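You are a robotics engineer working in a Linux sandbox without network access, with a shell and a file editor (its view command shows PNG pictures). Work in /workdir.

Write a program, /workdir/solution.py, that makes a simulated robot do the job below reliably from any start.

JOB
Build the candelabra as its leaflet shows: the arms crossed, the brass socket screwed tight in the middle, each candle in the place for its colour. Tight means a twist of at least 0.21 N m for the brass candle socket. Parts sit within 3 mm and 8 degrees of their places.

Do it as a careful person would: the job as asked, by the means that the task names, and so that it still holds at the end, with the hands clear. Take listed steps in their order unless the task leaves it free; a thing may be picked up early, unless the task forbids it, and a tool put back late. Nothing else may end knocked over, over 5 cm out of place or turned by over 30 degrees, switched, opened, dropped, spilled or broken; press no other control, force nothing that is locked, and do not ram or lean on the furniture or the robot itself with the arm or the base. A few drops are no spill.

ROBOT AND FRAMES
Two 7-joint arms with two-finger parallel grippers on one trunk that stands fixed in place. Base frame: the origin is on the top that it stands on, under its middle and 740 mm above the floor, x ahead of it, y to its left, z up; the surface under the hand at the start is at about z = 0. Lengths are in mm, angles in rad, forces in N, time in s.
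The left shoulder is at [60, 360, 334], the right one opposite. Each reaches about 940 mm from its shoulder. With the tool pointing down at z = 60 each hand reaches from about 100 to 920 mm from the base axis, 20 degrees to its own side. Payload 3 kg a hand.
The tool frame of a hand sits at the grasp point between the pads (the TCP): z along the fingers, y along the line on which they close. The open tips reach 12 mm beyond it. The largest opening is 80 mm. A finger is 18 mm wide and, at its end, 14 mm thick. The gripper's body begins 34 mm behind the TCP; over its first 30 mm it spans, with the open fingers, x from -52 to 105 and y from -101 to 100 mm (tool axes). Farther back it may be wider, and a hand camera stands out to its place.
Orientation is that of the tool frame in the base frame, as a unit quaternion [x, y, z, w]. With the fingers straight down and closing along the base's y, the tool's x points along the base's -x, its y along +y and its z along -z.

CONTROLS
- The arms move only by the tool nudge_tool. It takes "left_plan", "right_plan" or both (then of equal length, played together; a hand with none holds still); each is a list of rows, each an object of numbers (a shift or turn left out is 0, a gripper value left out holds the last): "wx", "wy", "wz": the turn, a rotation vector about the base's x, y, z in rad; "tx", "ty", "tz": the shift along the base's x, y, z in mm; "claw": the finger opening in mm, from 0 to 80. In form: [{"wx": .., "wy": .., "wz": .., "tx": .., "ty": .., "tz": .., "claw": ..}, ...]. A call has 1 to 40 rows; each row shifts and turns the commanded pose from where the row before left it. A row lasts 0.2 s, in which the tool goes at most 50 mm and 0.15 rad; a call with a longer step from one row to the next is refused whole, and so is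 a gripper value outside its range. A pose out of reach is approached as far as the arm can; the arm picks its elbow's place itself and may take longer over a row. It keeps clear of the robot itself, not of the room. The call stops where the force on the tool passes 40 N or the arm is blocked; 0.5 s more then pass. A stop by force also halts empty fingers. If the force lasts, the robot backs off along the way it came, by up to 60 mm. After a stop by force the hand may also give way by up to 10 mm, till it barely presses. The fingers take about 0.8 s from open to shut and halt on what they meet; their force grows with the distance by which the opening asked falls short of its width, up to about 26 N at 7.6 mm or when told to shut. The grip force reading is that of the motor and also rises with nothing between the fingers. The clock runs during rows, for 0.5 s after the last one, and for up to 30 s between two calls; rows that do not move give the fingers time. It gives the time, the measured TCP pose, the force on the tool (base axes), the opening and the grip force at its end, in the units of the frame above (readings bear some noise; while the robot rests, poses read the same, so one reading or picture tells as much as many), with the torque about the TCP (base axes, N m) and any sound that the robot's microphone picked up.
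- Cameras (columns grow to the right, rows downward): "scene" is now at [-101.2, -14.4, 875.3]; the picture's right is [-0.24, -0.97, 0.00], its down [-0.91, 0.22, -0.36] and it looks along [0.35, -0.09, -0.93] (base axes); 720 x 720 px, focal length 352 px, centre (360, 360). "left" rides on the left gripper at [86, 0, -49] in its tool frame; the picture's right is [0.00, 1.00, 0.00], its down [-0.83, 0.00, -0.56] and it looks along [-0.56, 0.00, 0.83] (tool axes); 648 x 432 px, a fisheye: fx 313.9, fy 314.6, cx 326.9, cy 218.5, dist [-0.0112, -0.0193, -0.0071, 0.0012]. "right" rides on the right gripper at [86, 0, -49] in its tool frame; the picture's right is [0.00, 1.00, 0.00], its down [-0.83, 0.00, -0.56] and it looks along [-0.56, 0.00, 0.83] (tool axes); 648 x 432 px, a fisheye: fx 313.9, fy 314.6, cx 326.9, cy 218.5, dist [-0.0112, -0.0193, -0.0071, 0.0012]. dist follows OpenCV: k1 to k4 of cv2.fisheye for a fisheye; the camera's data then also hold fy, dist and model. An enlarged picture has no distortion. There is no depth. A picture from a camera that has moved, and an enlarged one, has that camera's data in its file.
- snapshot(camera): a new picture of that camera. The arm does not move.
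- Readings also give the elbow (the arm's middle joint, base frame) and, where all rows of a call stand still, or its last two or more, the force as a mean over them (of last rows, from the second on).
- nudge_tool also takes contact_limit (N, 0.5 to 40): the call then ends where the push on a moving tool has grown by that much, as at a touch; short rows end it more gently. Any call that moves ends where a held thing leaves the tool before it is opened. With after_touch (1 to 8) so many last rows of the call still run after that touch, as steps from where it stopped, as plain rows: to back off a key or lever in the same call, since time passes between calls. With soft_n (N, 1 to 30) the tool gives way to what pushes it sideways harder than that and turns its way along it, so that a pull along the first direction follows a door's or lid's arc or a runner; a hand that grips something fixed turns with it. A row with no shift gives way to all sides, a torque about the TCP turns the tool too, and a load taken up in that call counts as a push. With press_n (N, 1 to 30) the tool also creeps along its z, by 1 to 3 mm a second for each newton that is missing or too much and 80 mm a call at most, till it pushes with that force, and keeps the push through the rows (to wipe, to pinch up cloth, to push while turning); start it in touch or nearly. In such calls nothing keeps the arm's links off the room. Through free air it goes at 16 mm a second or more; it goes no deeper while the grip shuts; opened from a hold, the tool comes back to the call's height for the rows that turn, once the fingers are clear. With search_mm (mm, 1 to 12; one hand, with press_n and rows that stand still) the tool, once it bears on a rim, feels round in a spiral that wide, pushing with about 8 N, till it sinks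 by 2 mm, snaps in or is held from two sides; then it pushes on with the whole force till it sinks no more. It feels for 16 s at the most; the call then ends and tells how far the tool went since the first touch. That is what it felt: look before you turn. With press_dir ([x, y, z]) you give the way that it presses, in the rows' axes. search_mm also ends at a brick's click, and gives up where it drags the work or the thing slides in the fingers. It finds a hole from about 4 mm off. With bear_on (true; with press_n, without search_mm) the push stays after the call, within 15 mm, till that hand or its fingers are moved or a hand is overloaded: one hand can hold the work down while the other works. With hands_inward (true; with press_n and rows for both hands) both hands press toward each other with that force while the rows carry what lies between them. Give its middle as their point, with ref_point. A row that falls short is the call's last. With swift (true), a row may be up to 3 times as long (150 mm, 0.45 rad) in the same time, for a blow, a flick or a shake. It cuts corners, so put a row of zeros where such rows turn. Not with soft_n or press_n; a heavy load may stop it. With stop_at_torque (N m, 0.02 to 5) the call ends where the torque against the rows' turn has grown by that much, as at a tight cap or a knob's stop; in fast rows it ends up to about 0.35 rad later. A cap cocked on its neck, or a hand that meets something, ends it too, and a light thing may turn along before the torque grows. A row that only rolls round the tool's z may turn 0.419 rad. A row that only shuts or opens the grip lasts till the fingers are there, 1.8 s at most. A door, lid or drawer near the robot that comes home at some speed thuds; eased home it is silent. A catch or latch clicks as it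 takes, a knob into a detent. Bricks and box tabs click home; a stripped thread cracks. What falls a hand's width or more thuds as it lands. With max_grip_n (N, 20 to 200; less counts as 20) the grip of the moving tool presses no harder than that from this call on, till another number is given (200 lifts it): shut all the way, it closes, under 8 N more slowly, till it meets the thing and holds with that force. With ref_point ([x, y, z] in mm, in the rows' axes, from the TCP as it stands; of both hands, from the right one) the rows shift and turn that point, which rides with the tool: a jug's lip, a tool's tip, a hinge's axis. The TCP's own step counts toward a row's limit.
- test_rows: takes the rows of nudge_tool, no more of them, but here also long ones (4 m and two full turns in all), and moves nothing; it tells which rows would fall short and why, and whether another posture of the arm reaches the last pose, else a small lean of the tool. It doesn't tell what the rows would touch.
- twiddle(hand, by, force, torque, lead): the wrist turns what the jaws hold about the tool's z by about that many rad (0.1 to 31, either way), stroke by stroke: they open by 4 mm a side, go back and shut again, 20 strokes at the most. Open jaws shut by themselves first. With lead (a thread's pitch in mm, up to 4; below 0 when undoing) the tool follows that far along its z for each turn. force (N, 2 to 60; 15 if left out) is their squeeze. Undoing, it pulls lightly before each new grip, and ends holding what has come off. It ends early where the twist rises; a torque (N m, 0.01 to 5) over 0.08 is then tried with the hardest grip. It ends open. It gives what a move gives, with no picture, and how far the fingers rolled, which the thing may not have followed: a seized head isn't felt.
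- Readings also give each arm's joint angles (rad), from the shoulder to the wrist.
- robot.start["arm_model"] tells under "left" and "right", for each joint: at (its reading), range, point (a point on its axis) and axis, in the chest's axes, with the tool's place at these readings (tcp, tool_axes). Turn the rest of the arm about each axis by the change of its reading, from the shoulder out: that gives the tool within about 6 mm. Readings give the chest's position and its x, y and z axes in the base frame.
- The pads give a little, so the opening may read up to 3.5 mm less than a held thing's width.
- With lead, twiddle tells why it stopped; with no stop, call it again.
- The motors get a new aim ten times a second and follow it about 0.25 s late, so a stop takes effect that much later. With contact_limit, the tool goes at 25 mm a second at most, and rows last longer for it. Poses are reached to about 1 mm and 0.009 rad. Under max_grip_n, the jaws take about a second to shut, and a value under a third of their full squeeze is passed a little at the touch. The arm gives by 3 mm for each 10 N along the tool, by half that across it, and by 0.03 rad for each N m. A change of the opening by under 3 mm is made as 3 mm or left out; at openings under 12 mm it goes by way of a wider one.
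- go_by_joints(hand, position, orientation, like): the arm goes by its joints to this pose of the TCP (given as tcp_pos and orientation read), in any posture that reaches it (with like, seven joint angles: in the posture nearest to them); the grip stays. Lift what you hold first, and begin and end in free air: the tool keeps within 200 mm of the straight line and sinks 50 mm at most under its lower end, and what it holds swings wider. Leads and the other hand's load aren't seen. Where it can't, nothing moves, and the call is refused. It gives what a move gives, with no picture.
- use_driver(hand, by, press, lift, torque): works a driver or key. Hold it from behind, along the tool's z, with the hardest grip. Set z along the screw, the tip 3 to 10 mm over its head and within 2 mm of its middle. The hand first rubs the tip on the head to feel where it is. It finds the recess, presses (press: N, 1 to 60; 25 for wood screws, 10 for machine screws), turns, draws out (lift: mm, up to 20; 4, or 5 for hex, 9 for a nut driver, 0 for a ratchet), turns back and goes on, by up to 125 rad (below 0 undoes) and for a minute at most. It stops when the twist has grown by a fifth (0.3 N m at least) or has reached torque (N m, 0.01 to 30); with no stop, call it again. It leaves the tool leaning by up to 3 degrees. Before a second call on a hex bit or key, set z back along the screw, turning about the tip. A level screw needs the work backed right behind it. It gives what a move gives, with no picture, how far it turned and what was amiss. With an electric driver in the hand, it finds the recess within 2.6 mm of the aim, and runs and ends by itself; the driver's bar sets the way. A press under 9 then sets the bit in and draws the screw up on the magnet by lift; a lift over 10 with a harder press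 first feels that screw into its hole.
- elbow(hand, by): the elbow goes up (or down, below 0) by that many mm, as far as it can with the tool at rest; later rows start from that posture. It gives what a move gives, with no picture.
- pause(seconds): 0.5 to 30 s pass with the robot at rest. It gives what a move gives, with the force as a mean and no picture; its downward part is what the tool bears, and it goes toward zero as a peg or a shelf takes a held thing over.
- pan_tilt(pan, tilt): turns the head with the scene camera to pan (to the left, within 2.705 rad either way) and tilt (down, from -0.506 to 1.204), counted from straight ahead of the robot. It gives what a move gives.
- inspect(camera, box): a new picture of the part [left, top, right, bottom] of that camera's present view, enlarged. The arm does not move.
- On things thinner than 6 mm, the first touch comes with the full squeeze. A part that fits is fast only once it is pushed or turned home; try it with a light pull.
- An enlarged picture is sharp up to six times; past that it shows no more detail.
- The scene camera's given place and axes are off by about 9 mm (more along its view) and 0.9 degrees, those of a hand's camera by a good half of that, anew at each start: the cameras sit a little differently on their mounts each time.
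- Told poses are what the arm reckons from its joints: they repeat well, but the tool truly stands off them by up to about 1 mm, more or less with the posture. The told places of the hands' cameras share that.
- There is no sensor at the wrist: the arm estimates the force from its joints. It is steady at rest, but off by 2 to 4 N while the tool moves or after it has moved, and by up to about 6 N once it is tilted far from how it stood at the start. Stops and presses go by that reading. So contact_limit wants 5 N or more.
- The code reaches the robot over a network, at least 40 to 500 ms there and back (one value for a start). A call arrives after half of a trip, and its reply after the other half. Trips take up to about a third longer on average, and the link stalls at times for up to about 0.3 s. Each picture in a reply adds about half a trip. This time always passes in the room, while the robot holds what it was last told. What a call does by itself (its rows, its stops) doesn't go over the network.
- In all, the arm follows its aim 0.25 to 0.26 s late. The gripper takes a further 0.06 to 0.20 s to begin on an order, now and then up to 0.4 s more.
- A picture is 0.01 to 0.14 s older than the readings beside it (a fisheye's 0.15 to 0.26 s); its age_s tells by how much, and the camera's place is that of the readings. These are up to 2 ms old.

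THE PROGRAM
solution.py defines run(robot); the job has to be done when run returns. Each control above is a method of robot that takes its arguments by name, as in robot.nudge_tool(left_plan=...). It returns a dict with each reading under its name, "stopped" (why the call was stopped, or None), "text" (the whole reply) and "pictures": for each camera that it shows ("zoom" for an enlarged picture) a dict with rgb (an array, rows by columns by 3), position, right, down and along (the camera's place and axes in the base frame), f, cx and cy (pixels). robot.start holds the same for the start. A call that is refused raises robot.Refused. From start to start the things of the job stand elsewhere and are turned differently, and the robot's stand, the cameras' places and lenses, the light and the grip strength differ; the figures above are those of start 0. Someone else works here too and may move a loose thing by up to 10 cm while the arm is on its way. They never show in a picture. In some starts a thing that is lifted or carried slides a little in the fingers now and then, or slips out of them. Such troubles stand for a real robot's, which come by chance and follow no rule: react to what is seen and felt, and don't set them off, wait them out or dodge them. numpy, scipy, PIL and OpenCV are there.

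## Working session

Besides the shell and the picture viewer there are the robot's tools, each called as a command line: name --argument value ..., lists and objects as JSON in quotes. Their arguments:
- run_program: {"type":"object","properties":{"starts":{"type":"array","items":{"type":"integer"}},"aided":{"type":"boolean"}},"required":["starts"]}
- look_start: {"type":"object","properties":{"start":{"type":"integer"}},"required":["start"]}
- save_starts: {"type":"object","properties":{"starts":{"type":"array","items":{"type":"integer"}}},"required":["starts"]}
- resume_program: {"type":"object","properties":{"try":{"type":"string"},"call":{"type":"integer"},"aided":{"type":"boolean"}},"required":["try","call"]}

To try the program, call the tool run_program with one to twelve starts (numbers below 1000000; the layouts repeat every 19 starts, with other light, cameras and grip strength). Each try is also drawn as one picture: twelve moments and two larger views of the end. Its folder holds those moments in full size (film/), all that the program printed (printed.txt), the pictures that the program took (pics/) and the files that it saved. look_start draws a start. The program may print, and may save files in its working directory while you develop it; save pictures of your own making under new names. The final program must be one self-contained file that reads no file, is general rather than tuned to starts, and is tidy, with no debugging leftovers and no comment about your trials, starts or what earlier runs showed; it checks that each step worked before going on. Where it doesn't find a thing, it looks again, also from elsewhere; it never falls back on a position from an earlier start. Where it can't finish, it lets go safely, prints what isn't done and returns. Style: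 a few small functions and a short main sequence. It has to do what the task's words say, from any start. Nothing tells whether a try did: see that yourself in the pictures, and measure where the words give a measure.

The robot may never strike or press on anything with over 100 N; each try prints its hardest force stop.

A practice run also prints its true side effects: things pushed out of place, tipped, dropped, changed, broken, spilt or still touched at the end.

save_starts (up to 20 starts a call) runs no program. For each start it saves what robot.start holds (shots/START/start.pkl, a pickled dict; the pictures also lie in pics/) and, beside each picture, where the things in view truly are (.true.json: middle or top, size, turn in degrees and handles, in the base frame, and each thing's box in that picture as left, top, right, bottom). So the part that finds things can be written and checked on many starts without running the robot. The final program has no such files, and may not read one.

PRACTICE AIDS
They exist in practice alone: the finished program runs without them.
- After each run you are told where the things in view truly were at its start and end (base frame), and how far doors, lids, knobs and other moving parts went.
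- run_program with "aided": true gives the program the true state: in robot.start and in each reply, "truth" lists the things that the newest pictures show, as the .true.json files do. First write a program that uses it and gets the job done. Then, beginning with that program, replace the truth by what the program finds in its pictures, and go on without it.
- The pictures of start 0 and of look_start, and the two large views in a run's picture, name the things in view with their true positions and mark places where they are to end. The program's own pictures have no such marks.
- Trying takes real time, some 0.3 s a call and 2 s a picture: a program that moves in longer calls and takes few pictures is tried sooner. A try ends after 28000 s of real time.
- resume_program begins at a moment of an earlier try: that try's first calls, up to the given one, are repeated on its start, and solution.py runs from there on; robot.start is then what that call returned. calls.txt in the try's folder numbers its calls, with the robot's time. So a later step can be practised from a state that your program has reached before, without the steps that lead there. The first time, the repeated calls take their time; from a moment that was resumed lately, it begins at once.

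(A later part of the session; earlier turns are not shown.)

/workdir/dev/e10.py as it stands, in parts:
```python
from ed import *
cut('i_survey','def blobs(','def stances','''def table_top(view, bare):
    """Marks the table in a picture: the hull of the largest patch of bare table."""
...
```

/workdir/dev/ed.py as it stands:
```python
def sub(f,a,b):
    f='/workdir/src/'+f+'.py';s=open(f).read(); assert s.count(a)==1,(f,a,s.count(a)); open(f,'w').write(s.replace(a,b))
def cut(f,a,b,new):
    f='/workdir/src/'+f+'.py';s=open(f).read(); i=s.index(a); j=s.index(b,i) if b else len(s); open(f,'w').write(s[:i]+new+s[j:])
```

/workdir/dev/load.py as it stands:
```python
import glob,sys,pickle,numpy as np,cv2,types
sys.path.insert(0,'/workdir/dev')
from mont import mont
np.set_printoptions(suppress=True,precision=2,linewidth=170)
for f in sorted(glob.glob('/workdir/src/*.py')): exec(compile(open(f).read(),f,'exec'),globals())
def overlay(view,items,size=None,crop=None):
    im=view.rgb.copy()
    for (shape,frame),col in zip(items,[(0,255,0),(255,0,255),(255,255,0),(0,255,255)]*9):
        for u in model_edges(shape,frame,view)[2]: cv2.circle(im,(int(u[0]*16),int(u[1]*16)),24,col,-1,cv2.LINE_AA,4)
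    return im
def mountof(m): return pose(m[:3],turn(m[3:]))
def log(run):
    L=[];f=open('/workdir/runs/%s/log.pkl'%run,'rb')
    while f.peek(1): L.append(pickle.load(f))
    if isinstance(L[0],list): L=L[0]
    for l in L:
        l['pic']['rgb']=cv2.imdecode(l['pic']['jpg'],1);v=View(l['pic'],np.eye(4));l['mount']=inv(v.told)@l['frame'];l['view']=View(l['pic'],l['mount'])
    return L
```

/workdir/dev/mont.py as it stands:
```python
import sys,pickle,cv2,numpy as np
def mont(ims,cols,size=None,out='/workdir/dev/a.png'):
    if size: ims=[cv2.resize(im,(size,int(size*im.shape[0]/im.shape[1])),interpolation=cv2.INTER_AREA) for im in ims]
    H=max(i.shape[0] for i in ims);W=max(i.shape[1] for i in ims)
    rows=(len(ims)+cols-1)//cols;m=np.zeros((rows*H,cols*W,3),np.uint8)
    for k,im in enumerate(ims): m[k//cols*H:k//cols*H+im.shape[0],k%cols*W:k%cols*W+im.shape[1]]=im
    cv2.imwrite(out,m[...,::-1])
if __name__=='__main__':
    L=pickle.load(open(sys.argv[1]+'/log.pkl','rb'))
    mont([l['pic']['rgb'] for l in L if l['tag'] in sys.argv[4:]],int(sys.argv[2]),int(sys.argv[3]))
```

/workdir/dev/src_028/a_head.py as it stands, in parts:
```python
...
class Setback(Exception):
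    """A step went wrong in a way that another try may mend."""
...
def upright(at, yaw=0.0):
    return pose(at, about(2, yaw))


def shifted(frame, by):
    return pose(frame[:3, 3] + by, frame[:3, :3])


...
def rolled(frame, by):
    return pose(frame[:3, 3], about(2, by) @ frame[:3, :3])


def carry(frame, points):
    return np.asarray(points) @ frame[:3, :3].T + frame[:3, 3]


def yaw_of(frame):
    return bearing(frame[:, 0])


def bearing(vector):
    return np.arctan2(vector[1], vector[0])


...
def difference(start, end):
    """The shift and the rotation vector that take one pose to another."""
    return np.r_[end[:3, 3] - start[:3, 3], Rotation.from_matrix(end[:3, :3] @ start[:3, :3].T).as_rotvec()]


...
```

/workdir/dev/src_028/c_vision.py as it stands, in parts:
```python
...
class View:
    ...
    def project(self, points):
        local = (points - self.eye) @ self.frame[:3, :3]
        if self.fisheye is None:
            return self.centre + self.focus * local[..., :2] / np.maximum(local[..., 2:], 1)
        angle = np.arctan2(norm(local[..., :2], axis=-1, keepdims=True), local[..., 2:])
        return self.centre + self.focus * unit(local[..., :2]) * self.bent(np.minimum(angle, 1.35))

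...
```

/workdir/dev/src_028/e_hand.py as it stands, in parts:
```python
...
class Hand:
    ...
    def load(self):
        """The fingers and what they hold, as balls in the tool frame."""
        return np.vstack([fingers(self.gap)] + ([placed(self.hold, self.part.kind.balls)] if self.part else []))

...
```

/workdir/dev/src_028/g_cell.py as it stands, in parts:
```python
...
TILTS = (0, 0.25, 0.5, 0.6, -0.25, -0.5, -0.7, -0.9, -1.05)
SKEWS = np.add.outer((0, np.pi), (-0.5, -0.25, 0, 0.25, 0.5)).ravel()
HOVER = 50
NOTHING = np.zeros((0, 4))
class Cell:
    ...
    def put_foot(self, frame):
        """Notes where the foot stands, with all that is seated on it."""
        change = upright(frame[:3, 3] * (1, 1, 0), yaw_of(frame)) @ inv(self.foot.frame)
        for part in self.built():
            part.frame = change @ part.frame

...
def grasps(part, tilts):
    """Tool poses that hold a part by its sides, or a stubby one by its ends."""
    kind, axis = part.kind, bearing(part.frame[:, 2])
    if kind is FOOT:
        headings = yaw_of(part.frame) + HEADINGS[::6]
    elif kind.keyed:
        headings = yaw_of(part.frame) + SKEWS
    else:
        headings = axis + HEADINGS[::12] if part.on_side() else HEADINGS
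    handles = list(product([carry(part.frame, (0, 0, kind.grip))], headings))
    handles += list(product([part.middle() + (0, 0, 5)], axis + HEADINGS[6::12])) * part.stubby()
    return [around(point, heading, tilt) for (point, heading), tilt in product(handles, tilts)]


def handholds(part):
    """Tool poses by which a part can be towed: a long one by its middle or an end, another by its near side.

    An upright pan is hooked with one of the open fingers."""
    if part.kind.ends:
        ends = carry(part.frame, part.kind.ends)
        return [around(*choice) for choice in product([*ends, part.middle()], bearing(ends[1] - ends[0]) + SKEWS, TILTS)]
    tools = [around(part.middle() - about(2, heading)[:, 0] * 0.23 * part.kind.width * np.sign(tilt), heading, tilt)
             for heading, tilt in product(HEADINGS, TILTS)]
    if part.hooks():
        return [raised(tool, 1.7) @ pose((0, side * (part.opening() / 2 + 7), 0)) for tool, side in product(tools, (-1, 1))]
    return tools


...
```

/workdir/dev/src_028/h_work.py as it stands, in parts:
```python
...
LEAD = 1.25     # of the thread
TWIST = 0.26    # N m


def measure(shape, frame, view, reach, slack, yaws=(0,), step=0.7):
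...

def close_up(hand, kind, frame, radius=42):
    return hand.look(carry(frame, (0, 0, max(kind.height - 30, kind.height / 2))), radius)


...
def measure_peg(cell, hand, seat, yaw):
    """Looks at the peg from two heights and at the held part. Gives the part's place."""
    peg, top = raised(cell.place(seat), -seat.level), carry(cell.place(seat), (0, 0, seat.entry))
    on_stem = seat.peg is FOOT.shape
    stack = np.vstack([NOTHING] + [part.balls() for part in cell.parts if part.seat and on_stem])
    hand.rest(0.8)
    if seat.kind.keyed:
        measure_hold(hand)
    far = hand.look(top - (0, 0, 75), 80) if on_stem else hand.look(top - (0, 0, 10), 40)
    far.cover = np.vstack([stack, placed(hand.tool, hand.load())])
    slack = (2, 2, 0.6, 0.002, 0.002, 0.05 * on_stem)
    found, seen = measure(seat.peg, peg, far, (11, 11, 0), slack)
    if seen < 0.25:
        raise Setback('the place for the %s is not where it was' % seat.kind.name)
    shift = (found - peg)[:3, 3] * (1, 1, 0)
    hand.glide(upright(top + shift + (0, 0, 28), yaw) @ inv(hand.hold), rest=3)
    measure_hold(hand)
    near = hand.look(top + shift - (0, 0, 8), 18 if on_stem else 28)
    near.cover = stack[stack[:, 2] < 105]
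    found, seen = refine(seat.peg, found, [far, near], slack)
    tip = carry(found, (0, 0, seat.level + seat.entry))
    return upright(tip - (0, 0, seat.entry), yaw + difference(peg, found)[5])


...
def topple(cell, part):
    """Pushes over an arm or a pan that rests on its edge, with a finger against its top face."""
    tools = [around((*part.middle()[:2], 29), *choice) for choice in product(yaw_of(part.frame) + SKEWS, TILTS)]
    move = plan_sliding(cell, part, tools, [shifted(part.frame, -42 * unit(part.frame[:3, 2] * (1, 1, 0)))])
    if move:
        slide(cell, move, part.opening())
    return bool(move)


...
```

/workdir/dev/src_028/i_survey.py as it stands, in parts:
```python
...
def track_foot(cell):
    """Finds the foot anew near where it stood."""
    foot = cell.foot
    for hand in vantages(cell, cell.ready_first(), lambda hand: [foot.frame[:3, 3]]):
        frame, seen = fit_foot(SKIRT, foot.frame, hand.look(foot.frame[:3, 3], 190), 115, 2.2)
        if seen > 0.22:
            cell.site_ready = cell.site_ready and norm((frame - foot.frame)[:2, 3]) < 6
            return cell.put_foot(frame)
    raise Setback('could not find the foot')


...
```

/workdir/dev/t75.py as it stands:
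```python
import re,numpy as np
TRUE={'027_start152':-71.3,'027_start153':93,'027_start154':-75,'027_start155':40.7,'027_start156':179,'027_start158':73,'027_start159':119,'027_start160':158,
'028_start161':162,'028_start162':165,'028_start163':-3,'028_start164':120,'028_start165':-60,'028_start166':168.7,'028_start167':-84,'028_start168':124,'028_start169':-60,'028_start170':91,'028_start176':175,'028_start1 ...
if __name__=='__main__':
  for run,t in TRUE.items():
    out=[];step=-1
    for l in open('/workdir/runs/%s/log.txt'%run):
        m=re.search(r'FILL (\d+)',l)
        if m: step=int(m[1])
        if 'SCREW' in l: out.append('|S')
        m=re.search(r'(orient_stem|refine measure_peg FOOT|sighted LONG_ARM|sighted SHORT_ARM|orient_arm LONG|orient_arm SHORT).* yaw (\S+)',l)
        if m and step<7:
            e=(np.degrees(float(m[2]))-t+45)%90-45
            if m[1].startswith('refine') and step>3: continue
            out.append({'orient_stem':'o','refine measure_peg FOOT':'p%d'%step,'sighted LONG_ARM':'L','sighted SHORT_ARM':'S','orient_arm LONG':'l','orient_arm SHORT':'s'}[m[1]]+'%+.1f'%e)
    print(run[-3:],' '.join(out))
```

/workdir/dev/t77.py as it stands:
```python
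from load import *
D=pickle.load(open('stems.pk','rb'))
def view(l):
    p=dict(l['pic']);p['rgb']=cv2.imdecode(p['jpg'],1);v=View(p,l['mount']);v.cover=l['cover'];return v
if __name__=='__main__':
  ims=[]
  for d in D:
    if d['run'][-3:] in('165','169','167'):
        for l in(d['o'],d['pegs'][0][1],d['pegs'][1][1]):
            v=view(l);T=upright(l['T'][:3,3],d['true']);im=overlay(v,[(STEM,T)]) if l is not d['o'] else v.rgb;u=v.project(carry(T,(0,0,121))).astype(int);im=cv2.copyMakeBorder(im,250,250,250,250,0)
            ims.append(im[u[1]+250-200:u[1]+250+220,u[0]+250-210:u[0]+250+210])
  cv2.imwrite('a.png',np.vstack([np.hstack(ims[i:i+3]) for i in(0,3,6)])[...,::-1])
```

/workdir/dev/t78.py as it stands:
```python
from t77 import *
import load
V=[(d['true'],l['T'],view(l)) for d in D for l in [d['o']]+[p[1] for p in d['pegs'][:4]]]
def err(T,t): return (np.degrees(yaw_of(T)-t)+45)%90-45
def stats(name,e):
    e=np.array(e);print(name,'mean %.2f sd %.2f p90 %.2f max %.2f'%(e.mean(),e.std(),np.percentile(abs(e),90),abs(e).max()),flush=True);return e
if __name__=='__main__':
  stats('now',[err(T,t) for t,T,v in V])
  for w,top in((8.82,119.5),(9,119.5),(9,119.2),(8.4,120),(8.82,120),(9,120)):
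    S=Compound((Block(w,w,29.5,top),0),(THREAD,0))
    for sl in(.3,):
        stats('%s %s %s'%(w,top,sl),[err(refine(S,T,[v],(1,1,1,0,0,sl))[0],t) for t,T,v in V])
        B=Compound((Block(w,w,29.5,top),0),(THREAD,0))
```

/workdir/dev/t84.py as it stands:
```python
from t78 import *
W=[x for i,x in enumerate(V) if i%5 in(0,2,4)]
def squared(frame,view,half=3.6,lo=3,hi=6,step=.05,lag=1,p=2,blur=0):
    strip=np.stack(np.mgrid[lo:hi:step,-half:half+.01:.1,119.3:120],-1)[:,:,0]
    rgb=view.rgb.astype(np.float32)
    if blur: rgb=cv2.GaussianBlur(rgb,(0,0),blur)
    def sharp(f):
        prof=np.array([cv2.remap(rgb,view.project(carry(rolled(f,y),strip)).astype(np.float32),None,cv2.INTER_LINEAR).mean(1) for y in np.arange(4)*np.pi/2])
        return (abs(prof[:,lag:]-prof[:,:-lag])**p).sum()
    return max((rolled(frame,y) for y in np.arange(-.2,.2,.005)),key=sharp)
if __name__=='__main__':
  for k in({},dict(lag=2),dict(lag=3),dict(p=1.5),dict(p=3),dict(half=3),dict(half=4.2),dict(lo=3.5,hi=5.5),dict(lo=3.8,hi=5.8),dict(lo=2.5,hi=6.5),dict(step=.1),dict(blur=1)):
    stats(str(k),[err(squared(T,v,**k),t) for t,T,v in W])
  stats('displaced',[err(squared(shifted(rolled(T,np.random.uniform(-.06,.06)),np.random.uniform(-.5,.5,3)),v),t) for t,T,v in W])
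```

```bash
cd /workdir/dev; ./w 028_start163 246 302 150 | grep -v "measure_hold" | head -70; cat > t85.py <<'E'
from t77 import *
import t84
print([d['run'] for d in D])
E
python t85.py; ls ../runs/028_start163/pics | sed -n 15,70p | tr '\n' ' '; grep -n "stems.pk" *.py
```

```text
246 l cl=10 by=[0. 0. -22.] -> [551.6 100.7 14.0] F [1.7 0.2 0.6] gap 43.7 0.1 
247 l claw=0.0 -> [551.5 100.7 14.1] F [2.3 0.2 0.4] gap 26.8 20.5 
248 l by=[0. 0. 45.] -> [550.7 101.2 58.7] F [0.1 0.6 -2.3] gap 26.8 21.0 
249 go_by l [272.77 -44.56 223.0] -> [271.9 -44.4 223.5] F [1.0 -0.1 -2.4] gap 26.8 21.4 q [0.94 -0.11 0.15 2.5 0.02 0.75 -0.33] 
252 fit measure_peg FOOT [272.75 -44.57 0.06] yaw 1.735 moved [-0.01 -0.01 0.06] seen 0.44
253 l by=[-0.4 -0.54 -46.06 0. 0. -0.01] -> [271.9 -45.0 177.1] F [0.6 1.5 -1.1] gap 26.8 21.1 
255 refine measure_peg FOOT [272.77 -44.51 0.23] yaw 1.735 lean 0.001 moved [0.01 0.07 0.18] seen 0.21
256 l by=[0.05 0.3 -21.] -> [272.0 -45.3 155.9] F [0.5 -0.6 -1.1] gap 26.8 20.9 
257 l cl=14 by=[0. 0. -50.5] -> [272.8 -45.4 131.2] F [1.0 1.4 -1.7] gap 26.8 21.2 STOPPED row 14: contact 
258 l press_n=8 search_mm=3 -> [271.3 -46.5 132.3] F [5.2 2.3 0.5] gap 26.8 20.9 STOPPED row 2: it sank and bears again or is held from two sides; the
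259 l by=[0. 0. 90.7] -> [269.3 -47.2 222.5] F [0.4 -0.3 -1.2] gap 26.8 21.1 
262 fit measure_peg FOOT [272.93 -45.21 -0.35] yaw 1.735 moved [1.11 0.97 -0.35] seen 0.34
263 l by=[1.54 0.81 -47.88 -0. 0. 0.04] -> [271.1 -46.1 174.7] F [1.3 -0.2 -2.2] gap 26.8 20.5 
265 refine measure_peg FOOT [272.81 -45.01 -0.22] yaw 1.735 lean 0.001 moved [-0.12 0.2 0.13] seen 0.13
266 l by=[0.03 0.26 -21.2 -0. -0. -0.04] -> [270.9 -46.3 154.0] F [1.9 -0.2 -0.8] gap 26.8 21.1 
267 l cl=14 by=[0. 0. -50.5] -> [271.6 -46.5 131.9] F [0.8 -0.4 -1.4] gap 26.8 20.6 STOPPED row 13: contact 
268 l press_n=8 search_mm=3 -> [271.9 -46.5 130.0] F [3.6 3.9 0.0] gap 26.8 20.9 STOPPED row 2: it sank and bears again or is held from two sides; the
269 l by=[0. 0. 93.] -> [270.3 -47.3 222.9] F [0.6 0.2 -2.1] gap 26.8 21.0 
272 fit measure_peg FOOT [272.6 -43.96 -0.02] yaw 1.734 moved [0.53 2.06 -0.02] seen 0.40
273 l by=[0.36 1.82 -48.33 -0.07 -0. 0.03] -> [271.4 -45.4 174.7] F [0.3 1.1 -0.9] gap 26.8 21.3 
275 refine measure_peg FOOT [272.59 -43.94 -0.02] yaw 1.734 moved [-0.01 0.02 -0.01] seen 0.16
276 l by=[0.18 0.05 -21.25 -0.01 0. 0.01] -> [271.6 -45.7 153.6] F [0.4 0.3 -1.5] gap 26.8 20.9 
277 l cl=14 by=[0. 0. -50.5] -> [272.1 -45.8 130.0] F [1.2 -0.4 -1.1] gap 26.8 20.7 STOPPED row 14: contact 
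278 l press_n=8 search_mm=3 -> [271.8 -47.1 121.2] F [0.8 -0.1 -2.9] gap 26.8 21.3 STOPPED row 2: it sank and bears again or is held from two sides; t
279 l by=[0. 0. 101.8] -> [272.1 -46.8 222.7] F [0.7 -1.0 -1.8] gap 26.8 21.5 
282 fit measure_peg FOOT [272.2 -45.48 -0.1] yaw 1.735 moved [0.04 0.91 -0.1] seen 0.41
283 l by=[0.21 1.46 -49.31 -0.08 -0.01 0.09] -> [272.2 -45.1 173.0] F [0.1 0.0 -1.5] gap 26.8 21.1 
285 refine measure_peg FOOT [271.74 -45.02 -0.08] yaw 1.724 moved [-0.46 0.46 0.02] seen 0.19
286 l by=[-0.68 0.75 -21.46 -0. 0. -0.01] -> [271.5 -44.9 152.0] F [0.2 -0.1 -1.1] gap 26.8 20.9 
287 l cl=14 by=[0. 0. -50.5] -> [271.6 -45.4 101.8] F [0.4 -2.4 -0.7] gap 26.8 21.3 
288 l claw=40.0 -> [271.6 -45.3 101.8] F [-0.3 -0.5 -0.1] gap 39.8 0.1 
289 l by=[0. 0. 74.] -> [271.7 -44.5 175.3] F [0.3 0.5 -1.5] gap 39.8 0.1 
290 fit sighted LONG_ARM [271.62 -44.39 64.48] yaw 1.726 lean 0.009 moved [-0.09 0.62 0.58] seen 0.38
290 FILL 2 round bead
294 TAKE left round bead cost 0.3 at [554.52 373.57] -> [271.71 -45.02 86.]
295 l claw=49.0 -> [271.7 -44.6 175.2] F [0.3 0.6 -1.4] gap 48.9 0.1 
296 go_by l [554.52 373.57 68.0] -> [554.7 374.2 68.1] F [0.0 0.5 -0.8] gap 48.9 0.1 q [0.01 0.36 -0.04 2.4 0.04 0.38 -0.33] 
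298 fit locate ROUND_BEAD [554.76 372.57 -0.23] moved [0.24 -1. -0.23] seen 0.79
299 l by=[0.24 -1. -28.23] -> [554.9 372.6 40.2] F [-0.5 1.3 1.0] gap 48.9 0.0 
300 l cl=10 by=[0. 0. -22.] -> [555.1 372.7 18.0] F [1.6 0.4 0.5] gap 48.9 0.0 
301 l claw=0.0 -> [555.0 372.6 18.0] F [1.6 0.3 0.5] gap 31.7 20.9 
302 l by=[0. 0. 45.] -> [554.4 372.4 62.6] F [-1.1 0.1 0.0] gap 31.7 20.6 
['027_start152', '027_start153', '027_start154', '027_start155', '027_start156', '027_start158', '027_start159', '027_start160', '028_start161', '028_start162', '028_start164', '028_start165', '028_start166', '028_start167', '028_start168', '028_start169', '028_start170', '028_start176', '028_start195']
015_zoom.json 015_zoom.png 016_zoom.json 016_zoom.png 017_zoom.json 017_zoom.png 018_zoom.json 018_zoom.png 019_zoom.json 019_zoom.png 020_zoom.json 020_zoom.png 022_zoom.json 022_zoom.png 023_zoom.json 023_zoom.png 024_zoom.json 024_zoom.png 033_zoom.json 033_zoom.png 038_zoom.json 038_zoom.png 042_zoom.json 042_zoom.png 047_zoom.json 047_zoom.png 052_zoom.json 052_zoom.png 056_zoom.json 056_zoom.png 066_zoom.json 066_zoom.png 071_zoom.json 071_zoom.png 075_zoom.json 075_zoom.png 080_zoom.json 080_zoom.png 084_zoom.json 084_zoom.png 089_zoom.json 089_zoom.png 093_right.json 093_right.png 098_zoom.json 098_zoom.png 1006_zoom.json 1006_zoom.png 1010_zoom.json 1010_zoom.png 1014_zoom.json 1014_zoom.png 1015_zoom.json 1015_zoom.png 1019_left.json 1019_left.png t76.py:14:pickle.dump(D,open('stems.pk','wb'))
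t77.py:2:D=pickle.load(open('stems.pk','rb'))
```

```bash
cd /workdir/dev; cat t76.py; cat load.py; python - <<'E'
import pickle
L=[]
f=open('/workdir/runs/028_start163/log.pkl','rb')
try:
    while True: L.append(pickle.load(f))
except EOFError: pass
print(len(L), type(L[0]))
x=L[0]
if isinstance(x,list): print(len(x), x[0].keys())
else: print(x.keys())
E
```

```text
from load import *
from t75 import TRUE
import os
D=[]
for run,t in TRUE.items():
    if run.endswith('163'): continue
    L=log(run);k=[i for i,l in enumerate(L) if l['tag']=='orient_stem' and i<next(j for j,m in enumerate(L) if m['tag']=='sighted' and m['name']=='LONG_ARM')][-1]
    near=[j for j,l in enumerate(L) if l['tag']=='measure_peg_near' and l['name']=='FOOT'][:4]
    pegs=[(next(L[i] for i in range(j,0,-1) if L[i]['tag']=='measure_peg'),L[j]) for j in near]
    D.append(dict(run=run,true=np.radians(t),o=L[k],pegs=pegs))
for d in D:
    for l in [d['o']]+[x for p in d['pegs'] for x in p]:
        l.pop('view',None);l['pic'].pop('rgb',None)
pickle.dump(D,open('stems.pk','wb'))
import glob,sys,pickle,numpy as np,cv2,types
sys.path.insert(0,'/workdir/dev')
from mont import mont
np.set_printoptions(suppress=True,precision=2,linewidth=170)
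for f in sorted(glob.glob('/workdir/src/*.py')): exec(compile(open(f).read(),f,'exec'),globals())
def overlay(view,items,size=None,crop=None):
    im=view.rgb.copy()
    for (shape,frame),col in zip(items,[(0,255,0),(255,0,255),(255,255,0),(0,255,255)]*9):
        for u in model_edges(shape,frame,view)[2]: cv2.circle(im,(int(u[0]*16),int(u[1]*16)),24,col,-1,cv2.LINE_AA,4)
    return im
def mountof(m): return pose(m[:3],turn(m[3:]))
def log(run):
    L=[];f=open('/workdir/runs/%s/log.pkl'%run,'rb')
    while f.peek(1): L.append(pickle.load(f))
    if isinstance(L[0],list): L=L[0]
    for l in L:
        l['pic']['rgb']=cv2.imdecode(l['pic']['jpg'],1);v=View(l['pic'],np.eye(4));l['mount']=inv(v.told)@l['frame'];l['view']=View(l['pic'],l['mount'])
    return L
345 <class 'dict'>
dict_keys(['tag', 'pic', 'frame', 'cover', 'name', 'T', 'guess', 'seen'])
```

```bash
cd /workdir/dev; cat > t85.py <<'E'
from load import *
def squared_up(frame, view):
    strip = np.stack(np.mgrid[3.6:5.7:0.05, -3.6:3.61:0.1, 119.3:120], -1)[:, :, 0]
    rgb = view.rgb.astype(np.float32)
    def sharp(f):
        prof = np.array([cv2.remap(rgb, view.project(carry(rolled(f, y), strip)).astype(np.float32), None, cv2.INTER_LINEAR).mean(1) for y in np.arange(4)*np.pi/2])
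        return (np.diff(prof, axis=1)**2).sum()
    return max((rolled(frame, y) for y in np.arange(-.4, .4, .005)), key=sharp)
L=log('028_start163')
S=[l for l in L if l['tag']=='orient_stem' or l['tag']=='measure_peg_near' and l['name']=='FOOT']
ims=[]
for l in S[:9]:
    v=l['view'];T=l['T'];q=squared_up(T,v)
    print(l['tag'],np.degrees(yaw_of(T)),np.degrees(yaw_of(q)))
    im=overlay(v,[(STEM,q)]);u=v.project(carry(T,(0,0,121))).astype(int);im=cv2.copyMakeBorder(im,250,250,250,250,0)
    ims.append(im[u[1]+250-200:u[1]+250+220,u[0]+250-210:u[0]+250+210])
cv2.imwrite('a.png',np.vstack([np.hstack(ims[i:i+3]) for i in(0,3,6)])[...,::-1])
E
python t85.py
```

```text
orient_stem 9.38356522603636 -0.9296750863184485
measure_peg_near 95.60167306636828 87.29378503697134
measure_peg_near 99.38008611228307 98.80712831715226
measure_peg_near 99.38022296754478 95.94247619675986
measure_peg_near 99.37471691236684 91.35330778053533
measure_peg_near 98.79755625525154 99.6569929479478
measure_peg_near 98.56812745334283 93.69798619473084
measure_peg_near -174.70775184403254 -176.7131041269904
measure_peg_near 98.59541744507645 94.29823398159529
```

View /workdir/dev/a.png

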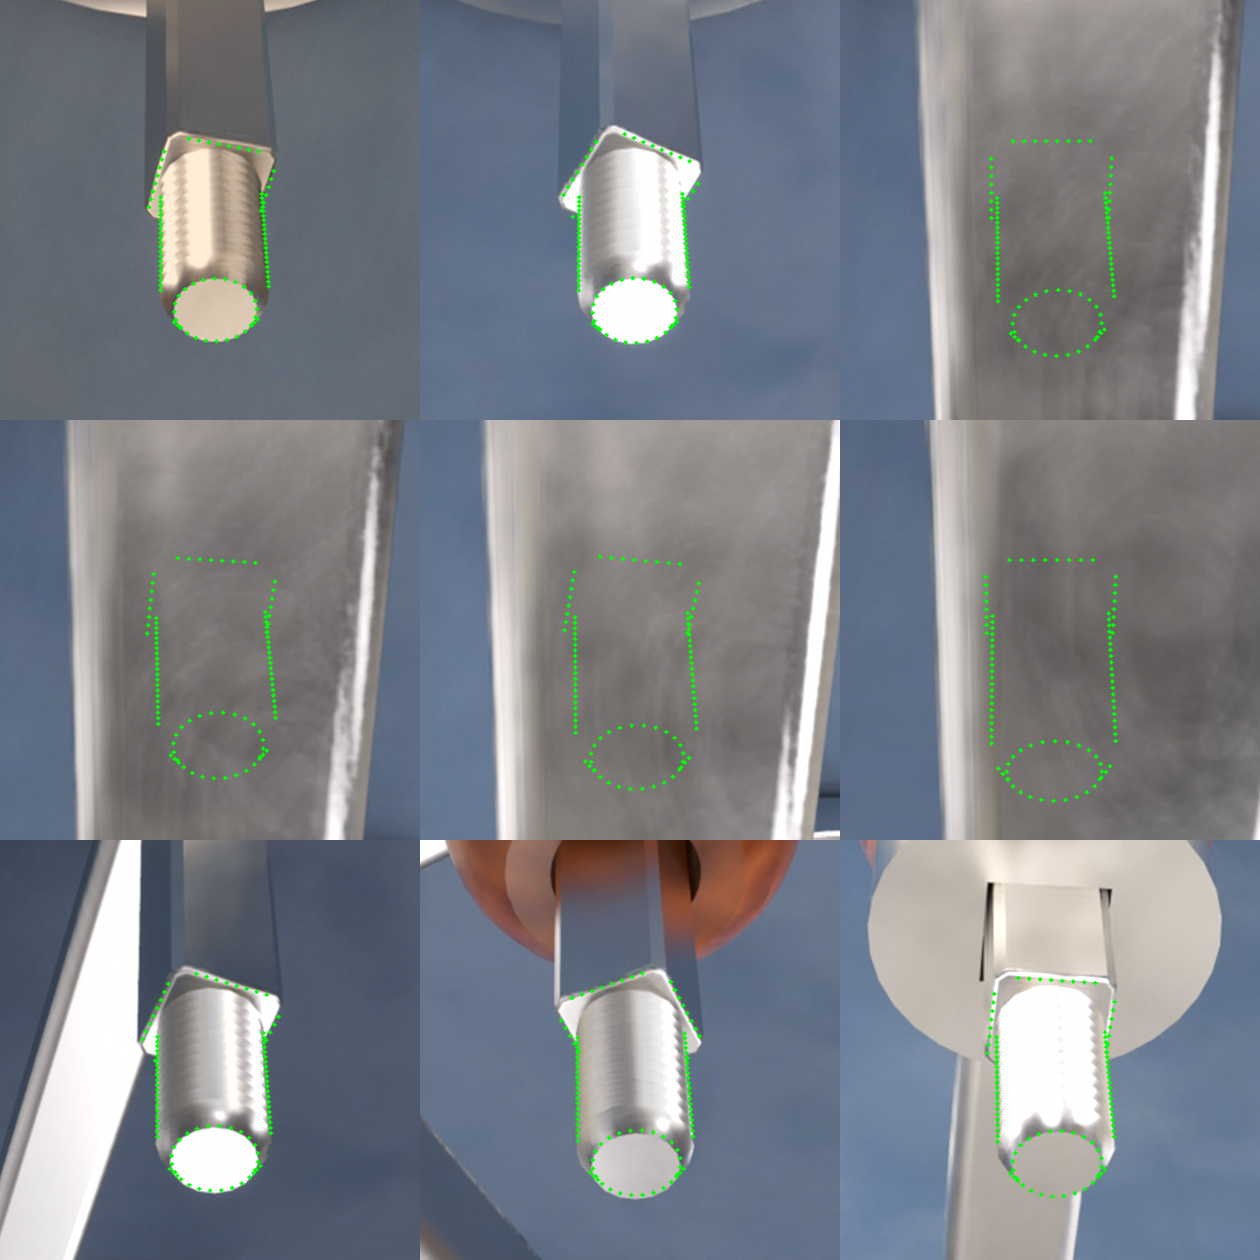

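```bash
cd /workdir/dev; python - <<'E'
from ed import *
sub('h_work','''def close_up(''','''def squared_up(foot, view):
    """Turns the foot's frame till the edges of the stem's square top run along its axes."""
    rgb, strip = view.rgb.astype(np.float32), np.stack(np.mgrid[3.6:5.7:0.05, -3.6:3.7:0.1, 119.3:120], -1)[:, :, 0]

    def sharpness(frame):
        sides = [view.project(carry(rolled(frame, yaw), strip)).astype(np.float32) for yaw in HEADINGS[::6]]
        return sum((np.diff(cv2.remap(rgb, side, None, cv2.INTER_LINEAR).mean(1), axis=0) ** 2).sum() for side in sides)

    return max((rolled(foot, yaw) for yaw in np.arange(-0.3, 0.3, 0.005)), key=sharpness)


def close_up(''')
sub('h_work','''    tip = carry(found, (0, 0, seat.level + seat.entry))
    return upright(tip - (0, 0, seat.entry), yaw + difference(peg, found)[5])''','''    if seat.kind.keyed:
        yaw += difference(peg, squared_up(found, near))[5] + DRAG[seat.kind]
    return upright(carry(found, (0, 0, seat.level + seat.entry)) - (0, 0, seat.entry), yaw)''')
sub('h_work','''TWIST = 0.26    # N m
''','''TWIST = 0.26    # N m
DRAG = {LONG_ARM: 0.016, SHORT_ARM: 0.028}      # how far the socket turns the arms along as it is tightened
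''')
sub('i_survey','''            return cell.put_foot(frame)
    raise Setback('could not tell how the foot is turned')''','''            return cell.put_foot(squared_up(frame, view))
    raise Setback('could not tell how the foot is turned')''')
sub('g_cell','''SKEWS = np.add.outer((0, np.pi), (-0.5, -0.25, 0, 0.25, 0.5)).ravel()
''','''SKEWS = np.add.outer((0, np.pi), (-0.5, -0.25, 0.25, 0.5)).ravel()
ALONG = np.r_[0, np.pi, SKEWS]
''')
sub('g_cell','''bearing(ends[1] - ends[0]) + SKEWS''','''bearing(ends[1] - ends[0]) + ALONG''')
sub('h_work','''product(yaw_of(part.frame) + SKEWS, TILTS)''','''product(yaw_of(part.frame) + ALONG, TILTS)''')
sub('g_cell','''    """Tool poses that hold a part by its sides, or a stubby one by its ends."""''','''    """Tool poses that hold a part by its sides, or a stubby one by its ends. An arm is held askew, or it would hide the stem."""''')
E
cat > t86.py <<'E'
from t78 import *
import time
W=[x for i,x in enumerate(V) if i%5 in(0,2,4)]
t0=time.time()
stats('0.3',[err(squared_up(T,v),t) for t,T,v in W]);print((time.time()-t0)/len(W))
stats('displaced',[err(squared_up(shifted(rolled(T,np.random.uniform(-.15,.15)),np.random.uniform(-.4,.4,3)),v),t) for t,T,v in W])
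E
python t86.py; grep -n "measure_peg\|orient_stem" mock.py wrap.py | head
```

```text
0.3 mean 0.07 sd 0.70 p90 1.07 max 1.77
0.08779519064384594
displaced mean 0.06 sd 0.75 p90 1.07 max 2.25
mock.py:52:def measure_peg(cell,hand,seat,yaw): hand.robot.t+=6;return upright(cell.place(seat)[:3,3],yaw)
```

```bash
cd /workdir/dev; sed -n 40,70p mock.py | cut -c1-220; (time OMP_NUM_THREADS=1 python mock.py 024_start122) 2>&1 | tail -8; cp -r ../src src_029; cat devsol.py
```

```text
            if q is None or abs(q-s.q[h]).max()>1 and 'stop_at_torque' not in k and abs(yaw_of(T@inv(s.tool[h])))<.3: s.hits.append((s.n,'jump',s.q[h].round(2),None if q is None else q.round(2)));q=qs[abs(qs-s.q[h]).max(
            s.q[h]=q
        s.tool[h]=T;s.check(h,T,s.q[h],'nudge');s.t+=1;return s.reply(stop)
    def gripped(s,h):
        p=s.cell.handled;return (p.kind.height if abs(p.frame[:3,2]@s.tool[h][:3,1])>.7 else p.kind.width)-1
    def pause(s,seconds): s.t+=seconds+.5;return s.reply()
    def test_rows(s,left_plan=None,right_plan=None):
        s.oracle+=1;s.t+=.3;h='left' if left_plan else 'right';r=(left_plan or right_plan)[0];d=np.array([r[c] for c in('tx','ty','tz','wx','wy','wz')])
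        T=s.tool[h];T=pose(T[:3,3]+d[:3],turn(d[3:])@T[:3,:3]);B=placed(T,CORE);B=B[B[:,2]<330]
        bad=len(B) and (cdist(B[:,:2],[(63.2,353.7),(63.2,-353.7)])-B[:,3:]).min()<107.8
        return dict(text='no clear posture' if bad else '')
def locate(cell,hand,part): pass
def measure_peg(cell,hand,seat,yaw): hand.robot.t+=6;return upright(cell.place(seat)[:3,3],yaw)
def sighted(hand,kind,place): return place
def orient(cell):
    if not next(lookouts(cell,cell.foot.middle()),None): raise Setback('no lookout')
def track_foot(cell):
    if not next(vantages(cell,cell.ready_first(),lambda hand:[cell.foot.frame[:3,3]]),None): raise Setback('no vantage')
def survey(cell,kinds): cell.parts+=[p for p in cell.all if p not in cell.parts]
def prepare(cell):
    r=cell.hands[0].robot;r.cell=cell;rise(cell);cell.room=ST['room'];cell.all=[Part(globals()[n],f) for n,f,s in ST['parts']];survey(cell,0)
    n=ST['room'][:,3].argmax();cell.room=np.vstack([TRUNK,ST['room'][n]+(8+7*OLD,0,0,0),ST['room'][n+1:]])
_sa=set_aside
def set_aside(cell,part,*a):
    was=part.frame[:2,3];ok=_sa(cell,part,*a);print('  aside',part.kind.name,was.round(),'->',part.frame[:2,3].round(),'lies' if part.lies() else '','' if ok else 'FAILED');return ok
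_tr=travel
def travel(cell,hand,q,goal=None):
    try: _tr(cell,hand,q,goal)
    except Setback: print('  travel failed',sys._getframe(1).f_code.co_name,hand.side,hand.tool[:3,3],hand.joints,q);raise
_dr=slide
def slide(cell,m,o): print("  drag",m.part.kind.name,m.part.frame[:2,3].round(),"->",m.goal[:2,3].round(),round(m.cost,1));_dr(cell,m,o);m.part.frame=m.goal;m.part.vetted=False
  stroke ('left', np.float64(-2.88), np.float64(4.6))
   l0.4 l0.5 l0.5 l0.6 r2.8 l1.5 l0.6 l3.1 l3.7 r5.4 r5.2 r1.8 l2.3 l1.6 l0.5 r1.8 r0.6 r0.9 r0.9 l6.0
   sim 1159 s, calls 436, oracle 115, cpu 37 s
      hits

real	0m38.083s
user	0m37.885s
sys	0m0.127s
import sys,os; sys.path.insert(0,'/workdir/dev')
os.environ['OMP_NUM_THREADS']=os.environ['OPENBLAS_NUM_THREADS']='1'
import wrap
wrap.S.cap=3200
run=wrap.guarded(wrap.G['run'])
```

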